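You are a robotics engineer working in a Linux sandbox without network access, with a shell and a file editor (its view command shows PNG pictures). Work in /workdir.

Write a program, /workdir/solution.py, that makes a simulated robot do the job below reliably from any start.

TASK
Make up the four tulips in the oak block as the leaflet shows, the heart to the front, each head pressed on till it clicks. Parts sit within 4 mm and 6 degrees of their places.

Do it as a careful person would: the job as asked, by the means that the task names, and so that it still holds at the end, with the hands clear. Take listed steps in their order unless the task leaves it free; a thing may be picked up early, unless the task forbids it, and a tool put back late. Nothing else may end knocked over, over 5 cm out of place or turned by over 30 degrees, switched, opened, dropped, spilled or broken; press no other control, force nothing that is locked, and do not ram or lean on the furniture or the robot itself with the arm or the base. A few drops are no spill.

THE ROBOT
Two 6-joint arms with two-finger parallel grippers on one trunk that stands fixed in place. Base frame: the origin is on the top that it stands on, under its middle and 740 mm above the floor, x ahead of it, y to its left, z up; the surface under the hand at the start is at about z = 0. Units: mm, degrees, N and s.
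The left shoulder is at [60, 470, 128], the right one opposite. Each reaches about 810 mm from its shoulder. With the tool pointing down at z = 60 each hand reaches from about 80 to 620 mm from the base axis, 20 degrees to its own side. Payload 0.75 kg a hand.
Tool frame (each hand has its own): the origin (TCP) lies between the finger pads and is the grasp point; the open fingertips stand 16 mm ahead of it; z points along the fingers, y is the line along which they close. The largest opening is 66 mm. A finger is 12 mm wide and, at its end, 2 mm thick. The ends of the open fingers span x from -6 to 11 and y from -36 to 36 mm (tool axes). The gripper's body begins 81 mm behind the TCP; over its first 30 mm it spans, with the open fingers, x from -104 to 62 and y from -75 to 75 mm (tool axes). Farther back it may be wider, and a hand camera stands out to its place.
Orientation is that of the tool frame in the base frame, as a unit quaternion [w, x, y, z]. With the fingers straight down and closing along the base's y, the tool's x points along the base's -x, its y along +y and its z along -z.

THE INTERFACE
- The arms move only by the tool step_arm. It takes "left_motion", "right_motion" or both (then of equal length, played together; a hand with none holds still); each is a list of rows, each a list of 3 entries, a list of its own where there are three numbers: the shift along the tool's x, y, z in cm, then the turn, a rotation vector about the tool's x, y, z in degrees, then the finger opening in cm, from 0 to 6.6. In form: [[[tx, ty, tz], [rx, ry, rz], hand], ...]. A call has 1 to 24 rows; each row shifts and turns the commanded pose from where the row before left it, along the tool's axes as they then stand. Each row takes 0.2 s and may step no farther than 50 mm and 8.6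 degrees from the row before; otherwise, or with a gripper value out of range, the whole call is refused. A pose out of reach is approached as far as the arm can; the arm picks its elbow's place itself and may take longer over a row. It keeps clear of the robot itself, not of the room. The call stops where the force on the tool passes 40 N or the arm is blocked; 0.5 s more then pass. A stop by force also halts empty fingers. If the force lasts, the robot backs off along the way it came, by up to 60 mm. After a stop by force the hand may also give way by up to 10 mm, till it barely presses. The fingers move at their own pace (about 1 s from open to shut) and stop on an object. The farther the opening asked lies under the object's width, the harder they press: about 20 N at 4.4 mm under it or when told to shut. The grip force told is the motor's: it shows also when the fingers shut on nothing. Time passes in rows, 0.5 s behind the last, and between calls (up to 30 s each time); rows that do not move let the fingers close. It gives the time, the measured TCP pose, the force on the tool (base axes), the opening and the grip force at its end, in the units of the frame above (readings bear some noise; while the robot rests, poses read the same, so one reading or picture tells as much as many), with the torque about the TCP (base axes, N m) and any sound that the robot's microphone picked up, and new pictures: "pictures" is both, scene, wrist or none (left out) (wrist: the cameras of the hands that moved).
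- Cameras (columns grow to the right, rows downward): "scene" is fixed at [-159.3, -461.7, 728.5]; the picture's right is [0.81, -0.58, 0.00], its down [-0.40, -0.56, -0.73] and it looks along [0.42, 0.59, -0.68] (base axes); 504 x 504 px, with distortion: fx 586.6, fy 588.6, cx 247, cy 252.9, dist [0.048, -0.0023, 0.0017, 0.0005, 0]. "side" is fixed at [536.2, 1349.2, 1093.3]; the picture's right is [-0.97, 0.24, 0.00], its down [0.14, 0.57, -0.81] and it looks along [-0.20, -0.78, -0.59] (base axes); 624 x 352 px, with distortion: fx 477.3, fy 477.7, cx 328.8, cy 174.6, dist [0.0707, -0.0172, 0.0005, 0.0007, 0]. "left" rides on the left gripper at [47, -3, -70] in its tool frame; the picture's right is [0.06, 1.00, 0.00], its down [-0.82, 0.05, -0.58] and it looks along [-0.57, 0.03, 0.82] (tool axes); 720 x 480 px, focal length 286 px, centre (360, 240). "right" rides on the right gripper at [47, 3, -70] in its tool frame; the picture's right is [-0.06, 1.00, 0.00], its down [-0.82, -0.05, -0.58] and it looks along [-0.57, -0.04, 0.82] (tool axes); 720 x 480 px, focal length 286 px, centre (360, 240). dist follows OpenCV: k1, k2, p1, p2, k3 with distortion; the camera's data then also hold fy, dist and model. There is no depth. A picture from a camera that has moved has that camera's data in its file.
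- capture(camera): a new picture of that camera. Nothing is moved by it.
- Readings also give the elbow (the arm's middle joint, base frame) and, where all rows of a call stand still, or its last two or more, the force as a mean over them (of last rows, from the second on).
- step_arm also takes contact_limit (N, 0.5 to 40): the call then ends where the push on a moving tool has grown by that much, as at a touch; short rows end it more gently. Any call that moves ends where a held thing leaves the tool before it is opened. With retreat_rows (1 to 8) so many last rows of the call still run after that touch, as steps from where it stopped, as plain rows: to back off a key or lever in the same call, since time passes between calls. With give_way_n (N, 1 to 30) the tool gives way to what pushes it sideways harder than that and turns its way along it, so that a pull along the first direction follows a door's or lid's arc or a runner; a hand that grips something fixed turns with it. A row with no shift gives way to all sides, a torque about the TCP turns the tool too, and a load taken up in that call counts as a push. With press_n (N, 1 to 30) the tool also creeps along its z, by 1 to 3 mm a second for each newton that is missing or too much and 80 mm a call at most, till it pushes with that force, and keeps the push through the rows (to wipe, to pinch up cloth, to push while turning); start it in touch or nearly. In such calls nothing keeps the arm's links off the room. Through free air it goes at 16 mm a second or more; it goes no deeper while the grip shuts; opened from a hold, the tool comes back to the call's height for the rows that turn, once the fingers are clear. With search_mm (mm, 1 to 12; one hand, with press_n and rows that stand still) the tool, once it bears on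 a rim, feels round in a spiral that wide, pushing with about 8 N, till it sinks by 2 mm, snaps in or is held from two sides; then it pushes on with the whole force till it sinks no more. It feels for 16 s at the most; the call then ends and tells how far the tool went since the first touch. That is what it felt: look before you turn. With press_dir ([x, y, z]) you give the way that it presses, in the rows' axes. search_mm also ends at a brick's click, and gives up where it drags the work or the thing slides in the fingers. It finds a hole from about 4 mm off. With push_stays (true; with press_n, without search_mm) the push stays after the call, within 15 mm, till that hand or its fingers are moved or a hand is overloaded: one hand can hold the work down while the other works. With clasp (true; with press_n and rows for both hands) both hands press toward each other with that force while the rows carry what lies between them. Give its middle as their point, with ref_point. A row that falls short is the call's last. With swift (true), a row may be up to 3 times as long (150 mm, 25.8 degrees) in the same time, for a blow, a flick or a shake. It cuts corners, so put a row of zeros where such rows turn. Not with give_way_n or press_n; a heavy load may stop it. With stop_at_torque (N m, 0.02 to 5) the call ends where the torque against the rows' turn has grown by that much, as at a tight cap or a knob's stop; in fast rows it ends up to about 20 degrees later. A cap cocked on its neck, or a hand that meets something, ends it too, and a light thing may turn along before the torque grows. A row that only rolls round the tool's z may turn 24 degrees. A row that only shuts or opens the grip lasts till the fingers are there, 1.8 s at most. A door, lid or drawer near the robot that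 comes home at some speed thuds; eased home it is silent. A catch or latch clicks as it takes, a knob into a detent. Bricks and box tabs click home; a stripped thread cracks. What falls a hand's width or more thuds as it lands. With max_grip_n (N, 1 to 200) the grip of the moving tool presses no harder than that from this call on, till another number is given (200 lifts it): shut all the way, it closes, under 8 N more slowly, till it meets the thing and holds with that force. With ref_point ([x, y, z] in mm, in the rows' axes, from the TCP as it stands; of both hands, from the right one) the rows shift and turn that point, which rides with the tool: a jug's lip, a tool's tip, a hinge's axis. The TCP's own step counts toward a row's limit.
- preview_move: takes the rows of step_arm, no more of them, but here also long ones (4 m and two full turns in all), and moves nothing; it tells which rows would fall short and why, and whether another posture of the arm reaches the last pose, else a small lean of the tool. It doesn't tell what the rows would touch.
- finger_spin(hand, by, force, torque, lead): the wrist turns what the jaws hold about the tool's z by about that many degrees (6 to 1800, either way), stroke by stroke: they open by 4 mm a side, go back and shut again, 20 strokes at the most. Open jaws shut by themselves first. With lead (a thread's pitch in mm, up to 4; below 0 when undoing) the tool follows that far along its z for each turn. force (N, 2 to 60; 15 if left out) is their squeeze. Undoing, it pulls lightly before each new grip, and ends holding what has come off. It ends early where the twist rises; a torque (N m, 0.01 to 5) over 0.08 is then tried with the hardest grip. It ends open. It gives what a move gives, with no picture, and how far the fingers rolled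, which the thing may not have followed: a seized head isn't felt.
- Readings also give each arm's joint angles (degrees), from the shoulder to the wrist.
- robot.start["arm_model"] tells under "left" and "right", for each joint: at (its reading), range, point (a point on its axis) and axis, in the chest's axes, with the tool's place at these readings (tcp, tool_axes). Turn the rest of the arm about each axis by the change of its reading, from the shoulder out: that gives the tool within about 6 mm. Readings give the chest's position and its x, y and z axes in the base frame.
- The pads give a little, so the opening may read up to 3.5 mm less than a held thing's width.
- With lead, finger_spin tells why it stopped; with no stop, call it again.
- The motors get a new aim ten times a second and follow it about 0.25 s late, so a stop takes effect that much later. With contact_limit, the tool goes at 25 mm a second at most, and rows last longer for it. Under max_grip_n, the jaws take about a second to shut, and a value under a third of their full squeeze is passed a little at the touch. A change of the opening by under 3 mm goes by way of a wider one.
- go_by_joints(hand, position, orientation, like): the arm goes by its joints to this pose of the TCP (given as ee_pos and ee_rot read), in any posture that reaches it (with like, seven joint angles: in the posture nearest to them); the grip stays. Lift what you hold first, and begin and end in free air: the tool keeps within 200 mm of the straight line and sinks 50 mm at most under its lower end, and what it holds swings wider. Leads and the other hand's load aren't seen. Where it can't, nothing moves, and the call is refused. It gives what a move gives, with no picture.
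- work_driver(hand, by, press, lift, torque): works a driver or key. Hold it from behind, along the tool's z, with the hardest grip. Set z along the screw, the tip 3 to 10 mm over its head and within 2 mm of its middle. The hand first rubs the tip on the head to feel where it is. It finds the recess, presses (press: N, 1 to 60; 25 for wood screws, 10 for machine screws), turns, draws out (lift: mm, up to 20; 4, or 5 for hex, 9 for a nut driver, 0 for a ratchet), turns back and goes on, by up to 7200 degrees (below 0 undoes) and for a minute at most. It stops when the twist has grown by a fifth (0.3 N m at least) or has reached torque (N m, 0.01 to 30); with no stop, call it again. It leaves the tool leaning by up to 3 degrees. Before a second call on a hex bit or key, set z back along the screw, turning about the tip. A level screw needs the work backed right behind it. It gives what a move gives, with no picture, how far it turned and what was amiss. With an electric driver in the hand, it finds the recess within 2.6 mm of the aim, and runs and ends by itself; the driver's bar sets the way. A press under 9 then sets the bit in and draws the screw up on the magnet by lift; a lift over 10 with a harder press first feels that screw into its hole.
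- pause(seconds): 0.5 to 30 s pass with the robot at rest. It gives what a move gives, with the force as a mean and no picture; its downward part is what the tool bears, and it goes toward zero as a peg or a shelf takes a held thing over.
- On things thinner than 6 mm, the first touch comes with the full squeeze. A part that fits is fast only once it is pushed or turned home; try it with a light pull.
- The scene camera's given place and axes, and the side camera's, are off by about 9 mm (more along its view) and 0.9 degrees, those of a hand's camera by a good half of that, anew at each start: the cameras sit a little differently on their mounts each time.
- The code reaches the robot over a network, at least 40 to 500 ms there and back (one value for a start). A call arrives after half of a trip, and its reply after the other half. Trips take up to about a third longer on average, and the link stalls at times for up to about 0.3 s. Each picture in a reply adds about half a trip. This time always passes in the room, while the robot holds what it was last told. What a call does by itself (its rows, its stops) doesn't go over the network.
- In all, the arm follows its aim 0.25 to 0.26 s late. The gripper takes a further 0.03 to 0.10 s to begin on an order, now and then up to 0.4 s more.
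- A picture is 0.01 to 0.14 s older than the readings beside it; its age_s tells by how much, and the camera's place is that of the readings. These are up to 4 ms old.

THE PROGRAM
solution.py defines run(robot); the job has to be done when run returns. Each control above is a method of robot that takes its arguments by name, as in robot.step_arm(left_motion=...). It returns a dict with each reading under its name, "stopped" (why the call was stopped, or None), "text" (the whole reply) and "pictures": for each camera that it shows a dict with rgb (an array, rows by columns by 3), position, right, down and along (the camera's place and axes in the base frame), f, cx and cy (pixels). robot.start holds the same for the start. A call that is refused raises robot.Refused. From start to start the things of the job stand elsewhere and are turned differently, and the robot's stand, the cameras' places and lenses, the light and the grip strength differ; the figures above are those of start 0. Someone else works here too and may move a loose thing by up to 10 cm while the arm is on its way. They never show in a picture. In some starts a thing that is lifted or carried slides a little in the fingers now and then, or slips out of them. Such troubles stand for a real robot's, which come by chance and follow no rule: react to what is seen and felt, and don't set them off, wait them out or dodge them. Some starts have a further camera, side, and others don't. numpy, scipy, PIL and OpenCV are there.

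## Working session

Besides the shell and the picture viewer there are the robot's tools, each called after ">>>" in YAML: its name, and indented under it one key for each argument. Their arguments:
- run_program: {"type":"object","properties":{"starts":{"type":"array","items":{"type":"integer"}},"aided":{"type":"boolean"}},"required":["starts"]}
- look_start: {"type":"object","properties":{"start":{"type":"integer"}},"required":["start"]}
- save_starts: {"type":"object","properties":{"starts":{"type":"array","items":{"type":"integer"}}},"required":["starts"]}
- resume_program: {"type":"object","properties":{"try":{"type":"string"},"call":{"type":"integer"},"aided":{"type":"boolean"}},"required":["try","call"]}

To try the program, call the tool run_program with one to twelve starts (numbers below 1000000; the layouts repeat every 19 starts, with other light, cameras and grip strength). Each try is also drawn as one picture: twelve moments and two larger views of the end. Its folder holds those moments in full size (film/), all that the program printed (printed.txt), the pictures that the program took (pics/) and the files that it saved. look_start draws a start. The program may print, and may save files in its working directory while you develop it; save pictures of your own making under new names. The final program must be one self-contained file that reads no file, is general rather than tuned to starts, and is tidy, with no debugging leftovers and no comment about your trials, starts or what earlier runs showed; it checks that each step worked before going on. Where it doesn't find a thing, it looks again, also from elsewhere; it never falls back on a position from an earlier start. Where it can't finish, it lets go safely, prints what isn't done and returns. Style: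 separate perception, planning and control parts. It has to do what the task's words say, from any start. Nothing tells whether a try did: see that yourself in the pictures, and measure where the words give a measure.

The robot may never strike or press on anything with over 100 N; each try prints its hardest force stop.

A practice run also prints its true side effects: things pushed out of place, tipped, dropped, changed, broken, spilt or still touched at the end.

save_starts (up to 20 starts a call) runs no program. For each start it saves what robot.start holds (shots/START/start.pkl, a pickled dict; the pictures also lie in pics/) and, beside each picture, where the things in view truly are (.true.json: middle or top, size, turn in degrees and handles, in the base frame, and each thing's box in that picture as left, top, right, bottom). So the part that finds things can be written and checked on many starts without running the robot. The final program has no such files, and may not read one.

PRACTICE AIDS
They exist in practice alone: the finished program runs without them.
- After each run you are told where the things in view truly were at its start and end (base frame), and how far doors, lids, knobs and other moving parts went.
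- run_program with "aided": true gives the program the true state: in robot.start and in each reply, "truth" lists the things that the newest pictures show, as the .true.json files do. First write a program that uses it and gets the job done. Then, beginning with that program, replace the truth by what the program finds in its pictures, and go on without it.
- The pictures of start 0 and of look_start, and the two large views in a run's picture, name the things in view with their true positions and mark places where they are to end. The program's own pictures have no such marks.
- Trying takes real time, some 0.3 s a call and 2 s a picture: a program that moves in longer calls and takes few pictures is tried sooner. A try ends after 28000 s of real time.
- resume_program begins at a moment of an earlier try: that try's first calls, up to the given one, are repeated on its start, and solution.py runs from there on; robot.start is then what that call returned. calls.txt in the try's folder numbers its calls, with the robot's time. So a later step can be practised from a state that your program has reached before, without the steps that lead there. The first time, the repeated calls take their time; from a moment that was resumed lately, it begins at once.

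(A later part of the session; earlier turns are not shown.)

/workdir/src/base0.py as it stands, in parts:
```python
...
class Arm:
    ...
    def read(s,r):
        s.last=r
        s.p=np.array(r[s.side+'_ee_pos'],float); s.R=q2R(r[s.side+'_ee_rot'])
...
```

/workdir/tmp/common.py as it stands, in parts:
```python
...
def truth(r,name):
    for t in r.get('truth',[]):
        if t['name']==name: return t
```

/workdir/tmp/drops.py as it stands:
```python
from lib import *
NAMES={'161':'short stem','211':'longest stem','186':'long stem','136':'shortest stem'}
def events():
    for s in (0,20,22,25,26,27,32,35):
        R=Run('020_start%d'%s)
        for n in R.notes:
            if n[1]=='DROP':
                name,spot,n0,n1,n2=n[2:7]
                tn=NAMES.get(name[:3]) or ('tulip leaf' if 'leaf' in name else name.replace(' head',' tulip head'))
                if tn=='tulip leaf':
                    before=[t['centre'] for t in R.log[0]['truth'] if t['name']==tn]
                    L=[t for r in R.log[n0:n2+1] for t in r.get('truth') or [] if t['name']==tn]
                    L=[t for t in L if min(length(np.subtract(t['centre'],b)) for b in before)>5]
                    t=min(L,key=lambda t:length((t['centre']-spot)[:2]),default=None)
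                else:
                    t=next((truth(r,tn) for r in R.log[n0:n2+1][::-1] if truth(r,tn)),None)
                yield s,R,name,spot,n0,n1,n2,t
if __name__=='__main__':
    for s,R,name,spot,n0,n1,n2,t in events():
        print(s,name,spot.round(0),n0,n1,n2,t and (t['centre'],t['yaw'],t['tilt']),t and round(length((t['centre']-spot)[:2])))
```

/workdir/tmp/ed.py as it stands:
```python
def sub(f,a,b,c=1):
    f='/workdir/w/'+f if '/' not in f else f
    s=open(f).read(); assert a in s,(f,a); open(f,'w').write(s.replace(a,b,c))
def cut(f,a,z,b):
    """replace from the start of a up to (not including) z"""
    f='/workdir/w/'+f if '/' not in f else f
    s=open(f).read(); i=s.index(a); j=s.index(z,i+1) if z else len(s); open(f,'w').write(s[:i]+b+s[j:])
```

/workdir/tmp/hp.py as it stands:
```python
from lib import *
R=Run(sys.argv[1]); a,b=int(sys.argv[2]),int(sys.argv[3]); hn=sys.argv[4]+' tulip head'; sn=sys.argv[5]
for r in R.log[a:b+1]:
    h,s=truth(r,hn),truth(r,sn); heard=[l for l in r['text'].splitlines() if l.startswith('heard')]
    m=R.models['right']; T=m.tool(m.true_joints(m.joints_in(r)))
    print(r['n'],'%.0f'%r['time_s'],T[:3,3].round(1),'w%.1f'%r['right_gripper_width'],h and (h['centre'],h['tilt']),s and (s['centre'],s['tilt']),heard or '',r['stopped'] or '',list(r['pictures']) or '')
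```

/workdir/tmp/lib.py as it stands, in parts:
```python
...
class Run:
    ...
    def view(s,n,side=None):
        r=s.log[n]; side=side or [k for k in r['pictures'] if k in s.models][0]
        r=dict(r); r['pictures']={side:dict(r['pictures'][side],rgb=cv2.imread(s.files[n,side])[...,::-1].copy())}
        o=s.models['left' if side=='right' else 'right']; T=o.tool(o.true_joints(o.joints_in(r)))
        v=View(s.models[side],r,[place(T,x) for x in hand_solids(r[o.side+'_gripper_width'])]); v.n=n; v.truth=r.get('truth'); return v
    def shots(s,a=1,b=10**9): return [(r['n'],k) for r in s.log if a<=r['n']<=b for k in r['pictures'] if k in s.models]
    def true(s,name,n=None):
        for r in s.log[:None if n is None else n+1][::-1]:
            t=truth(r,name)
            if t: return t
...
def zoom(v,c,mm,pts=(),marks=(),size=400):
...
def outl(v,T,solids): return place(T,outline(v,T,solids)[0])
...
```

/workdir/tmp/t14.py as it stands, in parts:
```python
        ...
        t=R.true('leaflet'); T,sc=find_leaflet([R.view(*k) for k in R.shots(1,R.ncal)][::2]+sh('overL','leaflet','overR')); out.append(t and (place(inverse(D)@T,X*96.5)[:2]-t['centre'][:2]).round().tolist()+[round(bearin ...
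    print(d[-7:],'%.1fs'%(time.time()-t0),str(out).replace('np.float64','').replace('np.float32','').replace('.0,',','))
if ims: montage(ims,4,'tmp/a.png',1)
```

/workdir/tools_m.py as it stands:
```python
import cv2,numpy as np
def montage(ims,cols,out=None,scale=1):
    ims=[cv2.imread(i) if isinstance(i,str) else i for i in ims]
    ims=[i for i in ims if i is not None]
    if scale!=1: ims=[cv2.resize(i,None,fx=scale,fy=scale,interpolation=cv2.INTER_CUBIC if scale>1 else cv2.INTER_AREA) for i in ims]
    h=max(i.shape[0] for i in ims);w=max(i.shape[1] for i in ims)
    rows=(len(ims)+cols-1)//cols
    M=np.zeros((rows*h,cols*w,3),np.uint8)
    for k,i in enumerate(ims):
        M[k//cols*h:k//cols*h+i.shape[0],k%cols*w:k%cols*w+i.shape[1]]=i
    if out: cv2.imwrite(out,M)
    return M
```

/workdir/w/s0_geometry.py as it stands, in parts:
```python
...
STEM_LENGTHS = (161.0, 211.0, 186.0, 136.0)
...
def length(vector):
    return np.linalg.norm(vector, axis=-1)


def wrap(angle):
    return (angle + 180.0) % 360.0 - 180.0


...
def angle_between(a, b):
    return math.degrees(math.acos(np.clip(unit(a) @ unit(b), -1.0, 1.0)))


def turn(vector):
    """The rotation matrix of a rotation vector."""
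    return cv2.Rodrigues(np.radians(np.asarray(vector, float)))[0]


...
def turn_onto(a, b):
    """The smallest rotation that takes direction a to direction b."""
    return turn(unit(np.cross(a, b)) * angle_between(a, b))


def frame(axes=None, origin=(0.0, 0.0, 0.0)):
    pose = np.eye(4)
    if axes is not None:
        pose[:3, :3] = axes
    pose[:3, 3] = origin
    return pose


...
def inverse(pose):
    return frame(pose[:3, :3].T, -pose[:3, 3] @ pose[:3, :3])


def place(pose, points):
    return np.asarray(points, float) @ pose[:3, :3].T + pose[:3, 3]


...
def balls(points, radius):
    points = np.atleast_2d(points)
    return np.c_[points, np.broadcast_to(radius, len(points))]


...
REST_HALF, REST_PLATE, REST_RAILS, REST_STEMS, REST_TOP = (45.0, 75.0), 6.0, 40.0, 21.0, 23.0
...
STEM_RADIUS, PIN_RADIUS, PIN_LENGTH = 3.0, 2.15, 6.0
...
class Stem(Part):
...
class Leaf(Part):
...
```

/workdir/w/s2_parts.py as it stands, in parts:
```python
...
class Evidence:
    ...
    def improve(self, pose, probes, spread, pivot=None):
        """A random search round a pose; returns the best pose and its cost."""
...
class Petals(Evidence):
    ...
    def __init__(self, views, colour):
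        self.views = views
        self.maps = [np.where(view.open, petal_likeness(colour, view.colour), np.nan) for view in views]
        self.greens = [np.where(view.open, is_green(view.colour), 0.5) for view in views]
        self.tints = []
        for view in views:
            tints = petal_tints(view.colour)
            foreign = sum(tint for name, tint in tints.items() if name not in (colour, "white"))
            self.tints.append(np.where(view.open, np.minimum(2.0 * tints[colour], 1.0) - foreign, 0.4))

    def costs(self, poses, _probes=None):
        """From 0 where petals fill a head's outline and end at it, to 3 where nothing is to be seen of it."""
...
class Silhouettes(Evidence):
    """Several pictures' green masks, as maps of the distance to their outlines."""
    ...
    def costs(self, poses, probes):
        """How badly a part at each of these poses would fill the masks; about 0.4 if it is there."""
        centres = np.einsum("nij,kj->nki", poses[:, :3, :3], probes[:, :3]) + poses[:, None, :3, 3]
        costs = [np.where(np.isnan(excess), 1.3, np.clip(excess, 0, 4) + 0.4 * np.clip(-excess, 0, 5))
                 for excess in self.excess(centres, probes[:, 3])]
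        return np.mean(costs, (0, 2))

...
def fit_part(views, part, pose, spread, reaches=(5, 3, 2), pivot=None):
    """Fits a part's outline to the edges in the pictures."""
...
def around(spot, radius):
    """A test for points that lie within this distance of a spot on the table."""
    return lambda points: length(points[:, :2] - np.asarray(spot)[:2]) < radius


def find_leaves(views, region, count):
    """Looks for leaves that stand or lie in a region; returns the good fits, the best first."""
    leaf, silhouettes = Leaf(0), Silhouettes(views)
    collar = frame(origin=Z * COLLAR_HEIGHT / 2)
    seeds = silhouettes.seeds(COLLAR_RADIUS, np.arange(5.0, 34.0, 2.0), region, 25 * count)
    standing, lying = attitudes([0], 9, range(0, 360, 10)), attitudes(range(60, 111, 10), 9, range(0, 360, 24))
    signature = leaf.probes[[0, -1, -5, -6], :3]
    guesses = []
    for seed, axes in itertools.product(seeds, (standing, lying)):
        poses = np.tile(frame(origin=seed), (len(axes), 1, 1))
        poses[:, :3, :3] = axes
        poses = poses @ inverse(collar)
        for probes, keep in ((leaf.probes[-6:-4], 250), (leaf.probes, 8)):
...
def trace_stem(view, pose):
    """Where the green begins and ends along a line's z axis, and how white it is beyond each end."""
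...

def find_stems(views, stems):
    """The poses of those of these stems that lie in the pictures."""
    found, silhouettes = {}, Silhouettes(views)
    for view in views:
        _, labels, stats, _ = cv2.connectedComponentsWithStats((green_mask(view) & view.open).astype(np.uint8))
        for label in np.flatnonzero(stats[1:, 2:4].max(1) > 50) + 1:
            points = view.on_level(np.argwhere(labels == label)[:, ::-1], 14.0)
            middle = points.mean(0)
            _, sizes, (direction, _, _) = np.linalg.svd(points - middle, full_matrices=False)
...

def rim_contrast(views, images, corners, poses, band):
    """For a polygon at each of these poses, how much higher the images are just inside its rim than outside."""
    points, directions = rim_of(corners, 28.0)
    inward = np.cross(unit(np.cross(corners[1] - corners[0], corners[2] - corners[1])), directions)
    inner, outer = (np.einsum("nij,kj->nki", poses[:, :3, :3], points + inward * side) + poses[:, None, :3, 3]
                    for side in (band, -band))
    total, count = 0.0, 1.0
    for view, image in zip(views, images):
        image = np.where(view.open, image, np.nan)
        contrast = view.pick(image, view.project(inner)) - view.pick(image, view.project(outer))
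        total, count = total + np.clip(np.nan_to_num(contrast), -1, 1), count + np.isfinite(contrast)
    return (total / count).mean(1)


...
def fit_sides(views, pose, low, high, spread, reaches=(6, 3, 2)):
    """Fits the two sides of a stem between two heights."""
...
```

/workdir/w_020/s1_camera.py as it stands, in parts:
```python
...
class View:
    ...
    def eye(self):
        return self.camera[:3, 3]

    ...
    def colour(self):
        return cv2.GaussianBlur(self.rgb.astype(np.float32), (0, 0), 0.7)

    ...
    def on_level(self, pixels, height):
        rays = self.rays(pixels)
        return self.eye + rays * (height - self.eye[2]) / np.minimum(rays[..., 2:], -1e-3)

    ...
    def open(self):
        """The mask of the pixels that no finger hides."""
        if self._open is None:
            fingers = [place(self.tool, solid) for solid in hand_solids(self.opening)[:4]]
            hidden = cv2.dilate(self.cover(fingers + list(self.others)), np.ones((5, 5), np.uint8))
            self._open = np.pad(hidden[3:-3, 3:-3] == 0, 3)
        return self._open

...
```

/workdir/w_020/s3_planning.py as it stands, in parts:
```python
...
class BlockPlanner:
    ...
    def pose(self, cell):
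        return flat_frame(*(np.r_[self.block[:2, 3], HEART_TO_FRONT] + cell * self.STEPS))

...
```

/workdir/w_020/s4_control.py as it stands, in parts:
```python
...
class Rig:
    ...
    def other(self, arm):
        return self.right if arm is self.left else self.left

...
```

View /workdir/tmp/b.png

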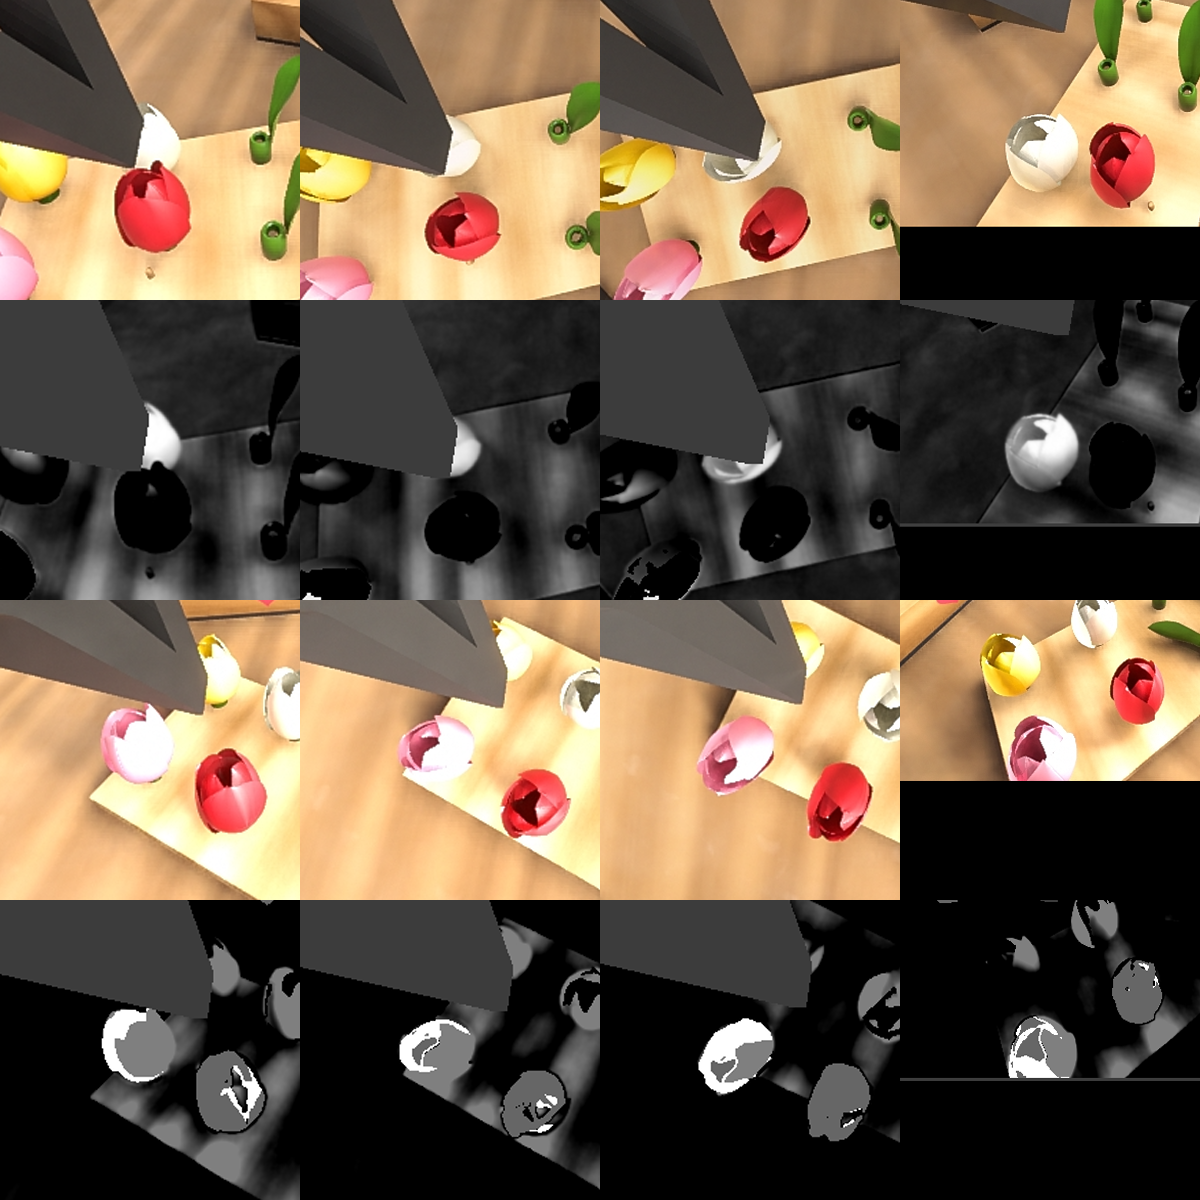

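```bash
cd /workdir; cat > tmp/e1.py <<'E'
exec(open('/workdir/tmp/ed.py').read())
f='s2_parts.py'
sub(f,'''            foreign = sum(tint for name, tint in tints.items() if name not in (colour, "white"))''','''            foreign = sum(tint for name, tint in tints.items() if name not in (colour, "white")) * (view.colour[..., 0] > 135)''')
sub(f,'''np.arange(5.0, 34.0, 2.0), region, 25 * count)''','''np.arange(5.0, 60.0, 2.0), region, 25 * count)''')
E
python3 tmp/e1.py; cd tmp; cat > d4.py <<'E'
from drops import *
IM=[]
for s,R,name,spot,n0,n1,n2,t in events():
    off=R.block[:3,3]-np.array(truth(R.log[0],'oak block')['centre'])*(1,1,0)
    if sys.argv[1] in name:
        for a,b,reg in((n0,n1,around(spot,200)),(n1,n2,around(t['centre'],90))):
            V=[R.view(*x) for x in R.shots(a+1,b)]; T0=time.time()
            if 'leaf' in name:
                fits=find_leaves(V,reg,4); mid=(11.6,0,41); part=Leaf(0)
            else:
                stems=[Stem(x) for x in STEM_LENGTHS]; part=[x for x in stems if x.name==name][0]
                fits=[f for k,f in find_stems(V,stems).items() if k is part]; mid=(0,0,part.size/2)
            f=min(fits,key=lambda f:length(place(f.pose,mid)-t['centre']-off),default=None)
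            e=None if f is None else place(f.pose,mid)-t['centre']-off
            bad=f is None or length(e)>9 or abs(angle_between(f.pose[:3,2],Z)-t['tilt'])>8
            if bad: print(s,name,a,len(V),len(fits),t['centre'],t['tilt'],f and ('s%.2f'%f.support,e.round(0),round(angle_between(f.pose[:3,2],Z))),'%.1fs'%(time.time()-T0))
            if bad and a==n1: IM.extend(zoom(v,t['centre']+off,70 if 'leaf' in name else 130,[outl(v,f.pose,part.solids)] if f else [],size=250) for v in (V+V)[:3])
if IM: cv2.imwrite(sys.argv[1]+'.png',np.vstack([np.hstack((IM+IM)[i:i+6]) for i in range(0,len(IM),6)]))
E
(python3 d4.py leaf > l.txt &  python3 d4.py stem > s.txt; wait); cat l.txt s.txt
```

```text
0 leaf 1 120 3 1 [287.0, 87.0, 50.0] 75 ('s0.56', array([ -5., 180., -27.]), 87) 2.0s
0 211 mm stem 93 3 0 [307.0, 258.0, 20.0] 100 None 0.4s
0 211 mm stem 99 3 0 [307.0, 258.0, 20.0] 100 None 0.3s
20 186 mm stem 171 3 0 [394.0, -45.0, 3.0] 90 None 0.2s
20 186 mm stem 180 3 0 [394.0, -45.0, 3.0] 90 None 0.1s
22 211 mm stem 85 3 0 [322.0, 331.0, 26.0] 90 None 0.2s
22 211 mm stem 92 3 0 [322.0, 331.0, 26.0] 90 None 0.1s
25 211 mm stem 81 3 0 [356.0, 270.0, 23.0] 87 None 0.1s
25 211 mm stem 88 3 0 [356.0, 270.0, 23.0] 87 None 0.1s
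25 186 mm stem 167 3 0 [358.0, 241.0, 26.0] 90 None 0.1s
25 186 mm stem 174 3 0 [358.0, 241.0, 26.0] 90 None 0.1s
26 211 mm stem 210 3 0 [337.0, 362.0, 24.0] 87 None 0.2s
26 211 mm stem 218 3 0 [337.0, 362.0, 24.0] 87 None 0.2s
26 186 mm stem 303 3 0 [361.0, 321.0, 26.0] 91 None 0.2s
26 186 mm stem 310 3 0 [361.0, 321.0, 26.0] 91 None 0.2s
32 186 mm stem 180 3 0 [352.0, 114.0, 8.0] 93 None 0.1s
32 186 mm stem 187 3 0 [352.0, 114.0, 8.0] 93 None 0.1s
```

```bash
cd /workdir; cat > tmp/e1.py <<'E'
exec(open('/workdir/tmp/ed.py').read())
f='s2_parts.py'
cut(f,'def find_stems(','def rim_contrast(','''def green_lines(view, distances):
    """Yields the end pixels of the thin, straight green things in a picture, the plainest first."""
    inside = np.nan_to_num(-distances).astype(np.float32)
    ridge = ((inside >= cv2.dilate(inside, np.ones((3, 3), np.uint8)) - 0.6) & (inside > 0) & (inside < 7)).astype(np.uint8)
    for _ in range(10):
        lines = cv2.HoughLines(ridge, 1.5, math.radians(0.5), 35)
        if lines is None:
            return
        offset, angle = lines.reshape(-1, 2)[0]
        normal, pixels = np.array([math.cos(angle), math.sin(angle)]), np.argwhere(ridge)[:, ::-1]
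        pixels = pixels[np.abs(pixels @ normal - offset) < 2.5]
        pixels = pixels[np.argsort(pixels @ (normal[1], -normal[0]))]
        run = max(np.split(pixels, np.flatnonzero(length(np.diff(pixels, axis=0)) > 22) + 1), key=len)
        ridge[run[:, 1], run[:, 0]] = 0
        if length(run[-1] - run[0]) > 35:
            direction = np.linalg.svd(run - run.mean(0), full_matrices=False)[2][0]
            yield run.mean(0) + np.outer((run[[0, -1]] - run.mean(0)) @ direction, direction)


def lift_line(silhouettes, view, ends):
    """A frame in the middle of the line in space that fits all pictures best, with z along it, and its length."""
    heights = np.r_[3.0:51.0:2.0, 52.0:120.0:4.0]
    firsts, lasts = (np.array([view.on_level(pixel, height) for height in heights]) for pixel in ends)
    firsts, lasts = np.repeat(firsts, len(heights), 0), np.tile(lasts, (len(heights), 1))
    # These poses stretch the z axis to reach from one end to the other.
    poses = np.tile(np.eye(4), (len(firsts), 1, 1))
    poses[:, :3, 2], poses[:, :3, 3] = lasts - firsts, firsts
    rarity = np.minimum(np.abs(lasts - firsts)[:, 2] / 40, 0.15) + 0.1 * ~np.isin(firsts[:, 2].round(), (3, REST_STEMS))
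    best = (silhouettes.costs(poses, balls(np.linspace(0.05 * Z, 0.95 * Z, 14), STEM_RADIUS)) + rarity).argmin()
    return frame(turn_onto(Z, lasts[best] - firsts[best]), (firsts[best] + lasts[best]) / 2), length(lasts[best] - firsts[best])


def find_stems(views, stems):
    """The fits of those of these stems that lie in the pictures."""
    found, silhouettes = {}, Silhouettes(views)
    for view, distances in zip(views, silhouettes.maps):
        for ends in green_lines(view, distances):
            line, size = lift_line(silhouettes, view, ends)
            if not 60 < size < 260 or any(length(place(inverse(fit.pose) @ line, np.outer((-25, 25), Z))[:, :2]).max() < 5 for fit in found.values()):
                continue
            back = frame(origin=-Z * 0.4 * size)
            guess, _ = silhouettes.improve(line @ back, Stem(0.8 * size).probes, [0.7, 0.7, 0.01, 0.7, 0.7, 0.01], line)
            line = fit_sides(views, guess, 0.0, 0.8 * size, [0.3, 0.3, 0.01, 0.4, 0.4, 0.01], (4, 2)).pose @ inverse(back)
            traces = [trace for trace in (trace_stem(other, line) for other in views) if trace]
            if not traces:
                continue
            first, last, (white_first, white_last) = (np.median(some, 0) for some in zip(*traces))
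            stem = min(stems, key=lambda stem: abs(stem.shoulder - (last - first)))
            if abs(stem.shoulder - (last - first)) < 8 and abs(white_first - white_last) > 12:
                pose = line @ frame(turn(X * (0 if white_last > white_first else 180)), Z * (first + last) / 2)
                fit = fit_part(views, stem, pose @ frame(origin=-Z * stem.shoulder / 2), [0.1, 0.1, 0.01, 0.3, 0.3, 2], (3, 2))
                if fit.support > (found[stem].support if stem in found else 0.4):
                    found[stem] = fit
    return found


''')
E
python3 tmp/e1.py; cd tmp; python3 d4.py stem; cat > d5.py <<'E'
from drops import *
for s in (0,20,22,25,26,27,32,35,5,23,28,31):
    R=Run('020_start%d'%s); p=[n for n in R.notes if n[1]=='parts'][0]; sh=[x for x in R.shots(R.ncal+1,p[0]) if x[1]=='left']
    off=R.block[:3,3]-np.array(truth(R.log[0],'oak block')['centre'])*(1,1,0); old=dict(p[2])
    for V in (sh[:2],sh[-3:]):
        stems=[Stem(x) for x in STEM_LENGTHS]; T0=time.time(); F=find_stems([R.view(*x) for x in V],stems)
        print(s,len(sh),[(round(F[x].support,2),round(length(F[x].pose[:3,3]-old[x.name][:3,3])),round(angle_between(F[x].pose[:3,2],old[x.name][:3,2]))) if x in F else None for x in stems],'%.1f'%(time.time()-T0))
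E
python3 d5.py | sed 's/np.float64//g'
```

```text
25 211 mm stem 88 3 0 [356.0, 270.0, 23.0] 87 None 0.5s
0 5 [(0.92, 2, 0), (0.88, 1, 1), (0.88, 1, 0), (0.9, 2, 0)] 0.4
0 5 [(0.83, 0, 0), (0.83, 0, 0), (0.87, 0, 0), (0.8, 0, 0)] 0.6
20 5 [(0.8, 10, 1), (0.8, 11, 0), (0.8, 10, 0), (0.83, 12, 0)] 0.4
20 5 [(0.84, 0, 0), (0.84, 0, 0), (0.88, 0, 0), (0.88, 1, 0)] 0.6
22 5 [(0.76, 120, 17), None, None, (0.69, 1, 28)] 0.5
22 5 [(0.89, 0, 0), (0.87, 0, 0), (0.86, 0, 0), (0.9, 0, 0)] 0.6
25 5 [(0.9, 1, 1), (0.7, 2, 26), (0.66, 480, 86), (0.72, 2, 43)] 0.5
25 5 [(0.89, 0, 0), (0.85, 0, 0), (0.91, 0, 0), (0.8, 0, 0)] 0.7
26 25 [(0.73, 122, 8), None, None, (0.91, 82, 0)] 0.5
26 25 [(0.89, 0, 0), None, (0.86, 0, 0), (0.85, 5, 0)] 0.6
27 5 [(0.71, 7, 1), (0.66, 6, 0), (0.74, 1, 3), (0.72, 9, 0)] 0.3
27 5 [(0.82, 1, 1), (0.91, 0, 0), (0.91, 0, 0), (0.92, 0, 0)] 0.6
32 5 [(0.82, 13, 1), (0.88, 6, 0), (0.9, 6, 0), (0.83, 11, 0)] 0.3
32 5 [(0.86, 0, 0), (0.88, 0, 0), (0.87, 0, 0), (0.9, 0, 0)] 0.4
35 5 [(0.84, 1, 0), (0.81, 2, 1), (0.84, 2, 0), (0.87, 1, 0)] 0.2
35 5 [(0.87, 1, 0), (0.88, 0, 0), (0.92, 0, 0), (0.83, 0, 0)] 0.5
5 5 [(0.75, 91, 34), (0.62, 129, 43), (0.69, 574, 118), None] 0.4
5 5 [(0.92, 0, 0), (0.88, 0, 0), (0.84, 1, 1), (0.88, 0, 0)] 0.6
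23 20 [(0.84, 4, 0), None, (0.9, 4, 1), (0.82, 4, 1)] 0.3
23 20 [(0.87, 0, 0), (0.84, 0, 0), (0.8, 1, 0), (0.88, 0, 0)] 0.7
28 5 [(0.79, 8, 0), (0.84, 4, 0), (0.86, 4, 1), (0.89, 5, 0)] 0.3
28 5 [(0.82, 0, 0), (0.87, 0, 0), (0.81, 0, 0), (0.87, 0, 0)] 0.5
31 19 [None, None, None, None] 0.3
31 19 [(0.82, 0, 0), (0.86, 0, 0), (0.89, 0, 0), (0.82, 0, 0)] 0.5
```

```bash
cd /workdir/tmp; grep -E " (held|off|way|gripped|again|SETBACK|unseen) " ../runs/020_start28/notes.txt | awk '$1>670 && $1<718' | cut -c1-120; python3 hp.py 020_start28 674 716 white "longest stem" | cut -c1-75 | awk 'NR%2==0'; cat track.py
```

```text
674 t1907 again 0.42 1.14 T[ 283.  -147.     9.7] z[-0.05 -0.03  1.  ] x[ 1.   -0.    0.05]
677 t1914 gripped 32.10 [-0.14  0.42  0.67]
679 t1920 way 1.70 60.00 9.00 [62.78 26.61 53.19 -1.76 65.24  3.01]
684 t1939 held 0.47 [-0.21 -0.29 -0.15] [4.4  6.21 3.45]
684 t1939 off [-3.28 -4.65 12.33] 6.32 T[337.3  62.2 224.1] z[-0.    0.01  1.  ] x[1. 0. 0.]
687 t1945 held 0.47 [ 2.22  0.13 -1.44] [-0.75 -7.05  0.68]
687 t1945 off [-0.01  1.46 10.8 ] 7.47 T[337.1  62.1 223.8] z[-0.    0.01  1.  ] x[ 1. -0.  0.]
690 t1951 held 0.49 [-0.91 -0.19 -0.63] [0.01 4.56 0.6 ]
690 t1951 off [-0.74 -2.57 10.2 ] 4.67 T[337.3  63.1 224.6] z[-0.    0.01  1.  ] x[1. 0. 0.]
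695 t1961 held 0.41 [1.03 0.23 0.15] [-0.02 -5.75 -0.35]
695 t1961 off [0.69 2.43 8.78] 5.34 T[337.3  62.3 224.4] z[-0.    0.01  1.  ] x[ 1. -0.  0.]
699 t1969 held 0.49 [-2.38  0.2   2.33] [-3.01 10.29 -3.98]
700 t1972 SETBACK press_head [1] the white head has turned in the fingers
700 t1972 way 0.00 48.99 9.00 [ 66.22  21.29  65.34 -14.87  52.31  22.3 ]
707 t1996 unseen None
708 t1998 unseen None
712 t2009 held 0.56 [0.23 0.26 1.13] [ 0.05 -1.27 -0.09]
712 t2009 off [ 1.05 -0.31 10.49] 1.59 T[337.3  62.1 223.8] z[0.   0.01 1.  ] x[ 1. -0. -0.]
716 t2017 held 0.58 [-0.04 -0.51 -0.42] [-0.89  0.    0.71]
716 t2017 off [ 0.13 -0.53  4.36] 1.82 T[337.2  62.2 223.4] z[0.   0.01 1.  ] x[ 1.  0. -0.]
675 1910 [ 276.1 -154.2   49.4] w48.0 ([273.0, -146.0, 39.0], 0) ([331.0, 6
677 1914 [ 280.  -148.3   45.7] w32.1 ([273.0, -146.0, 39.0], 1) ([331.0, 6
679 1920 [ 278.8 -150.3   88.2] w32.1 ([272.0, -149.0, 81.0], 1) ([331.0, 6
681 1929 [334.2  58.7 292.6] w32.1 ([330.0, 60.0, 286.0], 4) ([331.0, 62.0,
683 1938 [334.   59.6 271. ] w32.1 ([329.0, 61.0, 264.0], 4) ([331.0, 62.0,
685 1942 [334.9  60.6 269.6] w32.1 ([331.0, 62.0, 263.0], 2) ([331.0, 62.0,
687 1945 [335.9  61.1 269.8] w32.1 ([331.0, 63.0, 263.0], 2) ([331.0, 62.0,
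689 1950 [338.3  64.  269. ] w32.1 ([334.0, 65.0, 262.0], 5) ([331.0, 62.0,
691 1954 [338.   63.8 266. ] w32.1 ([333.0, 65.0, 259.0], 1) ([331.0, 62.0,
693 1958 [338.2  64.8 268.2] w32.1 ([334.0, 66.0, 261.0], 1) ([331.0, 62.0,
695 1961 [337.3  64.  268.1] w31.9 ([333.0, 65.0, 261.0], 1) ([331.0, 62.0,
697 1966 [338.4  64.2 271. ] w31.9 ([334.0, 65.0, 264.0], 6) ([331.0, 62.0,
699 1969 [338.   65.  270.8] w32.0 ([333.0, 66.0, 264.0], 6) ([331.0, 62.0,
701 1979 [337.5  65.5 285.4] w32.0 ([333.0, 66.0, 278.0], 6) ([331.0, 62.0,
703 1985 [337.1  59.2 279.1] w32.0 ([333.0, 61.0, 272.0], 4) ([331.0, 62.0,
705 1992 [336.7  59.4 281.6] w32.0 ([333.0, 61.0, 275.0], 4) ([331.0, 62.0,
707 1996 [336.3  59.4 265. ] w32.0 ([332.0, 61.0, 258.0], 4) ([331.0, 62.0,
709 2004 [336.7  58.8 266.3] w31.6 ([333.0, 60.0, 260.0], 4) ([331.0, 62.0,
711 2008 [335.9  59.2 269.7] w31.6 ([332.0, 61.0, 263.0], 4) ([331.0, 62.0,
713 2012 [336.1  58.6 262.6] w31.6 ([332.0, 61.0, 256.0], 4) ([331.0, 62.0,
715 2016 [335.4  59.3 262.8] w31.6 ([331.0, 61.0, 256.0], 4) ([331.0, 62.0,
exec(open('/workdir/tmp/lib.py').read())
R=Run(sys.argv[1]); a,b=int(sys.argv[2]),int(sys.argv[3]); name=sys.argv[4]; side=sys.argv[5]
m=R.models[side]
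for r in R.log[a:b+1]:
    T=m.tool(m.true_joints(m.joints_in(r)))
    ts=[t for t in r.get('truth') or [] if name in t['name']]
    t=min(ts,key=lambda t:length(np.array(t['centre'])-T[:3,3]),default=None)
    h=[l for l in r['text'].splitlines() if l.startswith('heard')]
    print(r['n'],'%.0f'%r['time_s'],T[:3,3].round(1),'w',r[side+'_gripper_width'],'f',r[side+'_finger_force'],t and (np.array(t['centre']),'in tool',place(inverse(T),np.array(t['centre'])).round(1),t['yaw'],t['tilt']),r['stopped'] or '',h or '')
```

```bash
cd /workdir/tmp; cat > up.py <<'E'
from lib import *
SN=['short stem','longest stem','long stem','shortest stem']
for d in ('019_start5','019_start12','019_start2','020_start5','020_start23','020_start28','020_start31'):
    R=Run(d); holes={}; out=[]
    offs=[n for n in R.notes if n[1]=='off']
    for a,b in zip(offs,offs[1:]+[None]):
        S=a[4]; 
        if S[2,3]<60: holes[round(S[1,3]/20)]=S[:3,3]; continue
        if b is not None and length(b[4][:3,3]-S[:3,3])<12 and b[0]-a[0]<12: continue
        h=min(holes.values(),key=lambda h:length((h-S[:3,3])[:2]))
        k=np.argmin(np.abs(np.array(STEM_LENGTHS)+12-S[2,3])); t=R.true(SN[k],a[0])
        out.append('%d:%s t%d z%.1f'%(k,(S[:3,3]-h)[:2].round(1),t['tilt'],S[2,3]-12-STEM_LENGTHS[k]))
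    print(d,' | '.join(out))
    print('   leaf err',[(round(wrap(a[5]-b[4])),round(wrap(a[7]-R.true('oak block',a[0])['yaw']))) for a,b in zip(R.notes,R.notes[1:]) if a[1]=='leaf' and b[1]=='truth leaf'])
E
python3 up.py
```

```text
019_start5 0:[-1.  -0.6] t0 z1.3 | 1:[ 2.8 -3.4] t1 z2.1 | 3:[-1.1  0.4] t0 z1.6 | 2:[-1.9 -0.9] t0 z1.5 | 0:[4.  2.2] t2 z1.7 | 0:[4.3 1.7] t2 z0.3 | 1:[-3.   1.7] t1 z1.4 | 3:[ 2.3 -0.5] t2 z1.3 | 2:[-4.3 -1. ] t2 z0.4
   leaf err [(0, 1), (-1, 1), (-1, 1), (1, 1), (2, 1), (2, 1), (2, 1), (0, 1), (2, 1), (1, 1), (2, 1), (2, 1), (1, 1), (1, 1), (0, 1), (2, 1), (0, 1), (2, 1), (3, 1), (2, 1), (3, 1), (4, 1), (2, 1), (3, 1), (2, 1), (3, 1), (3, 1), (4, 1), (4, 1), (1, 1), (4, 1), (3, 1), (4, 1)]
019_start12 0:[-0.6  0.1] t0 z0.4 | 1:[-1.5  0.8] t0 z1.3 | 3:[-0.5  1. ] t0 z1.1 | 2:[-1.4 -0.2] t0 z1.0 | 0:[3.2 0.8] t2 z0.5 | 1:[-5.1  5.7] t2 z1.0 | 3:[ 1.1 -3.1] t2 z1.6 | 2:[-4.8 -2.4] t1 z1.4
   leaf err [(0, 0), (-1, 0), (-1, 0), (0, 0), (0, 0), (0, 0), (-1, 0), (1, 0), (-1, 0), (-1, 0), (-1, 0), (0, 0), (0, 0), (-1, 0), (0, 0)]
019_start2 0:[ 0.  -0.2] t0 z1.1
   leaf err []
020_start5 3:[-0.4 -0.1] t0 z0.1 | 0:[ 1.  -0.7] t0 z0.9
   leaf err [(1, 1), (1, 1)]
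020_start23 3:[1.4 2. ] t0 z4.0 | 0:[-1.5  1.3] t0 z6.2
   leaf err [(1, -2), (-1, -2)]
020_start28 3:[-0.3  0.8] t0 z0.9 | 0:[-1.6  0.6] t0 z1.5 | 0:[2.2 2.6] t2 z1.7 | 0:[-6.3 -0.5] t2 z0.5 | 0:[-6.1 -0.8] t2 z0.7 | 1:[-1.4  1.9] t0 z1.4 | 1:[-1.5  1.8] t0 z0.4 | 3:[-4.8  2.5] t2 z1.5
   leaf err [(0, 0)]
020_start31 3:[-0.3  0.5] t0 z1.7
   leaf err [(0, 0)]
```

```bash
cd /workdir; ls; wc -l w/*.py; cat build.sh; df -h /workdir | tail -1
```

```text
__pycache__
build.sh
pics
runs
shots
solution.py
src
start0
tmp
tools_m.py
w
w_019
w_020
    72 w/dev.py
   359 w/s0_geometry.py
   316 w/s1_camera.py
   567 w/s2_parts.py
   567 w/s3_planning.py
   254 w/s4_control.py
   178 w/s5_job.py
   482 w/s6_job.py
    31 w/x_collect.py
    56 w/x_data.py
    16 w/x_hyst.py
    12 w/x_leaf.py
    12 w/x_stem.py
  2922 total
#!/bin/sh
# usage: build.sh [experiment file]
cd /workdir/w; cat s[0-9]*.py $1 dev.py > ../solution.py; python3 -m py_compile ../solution.py
/dev/vda        252G  2.3G   79G   3% /
```

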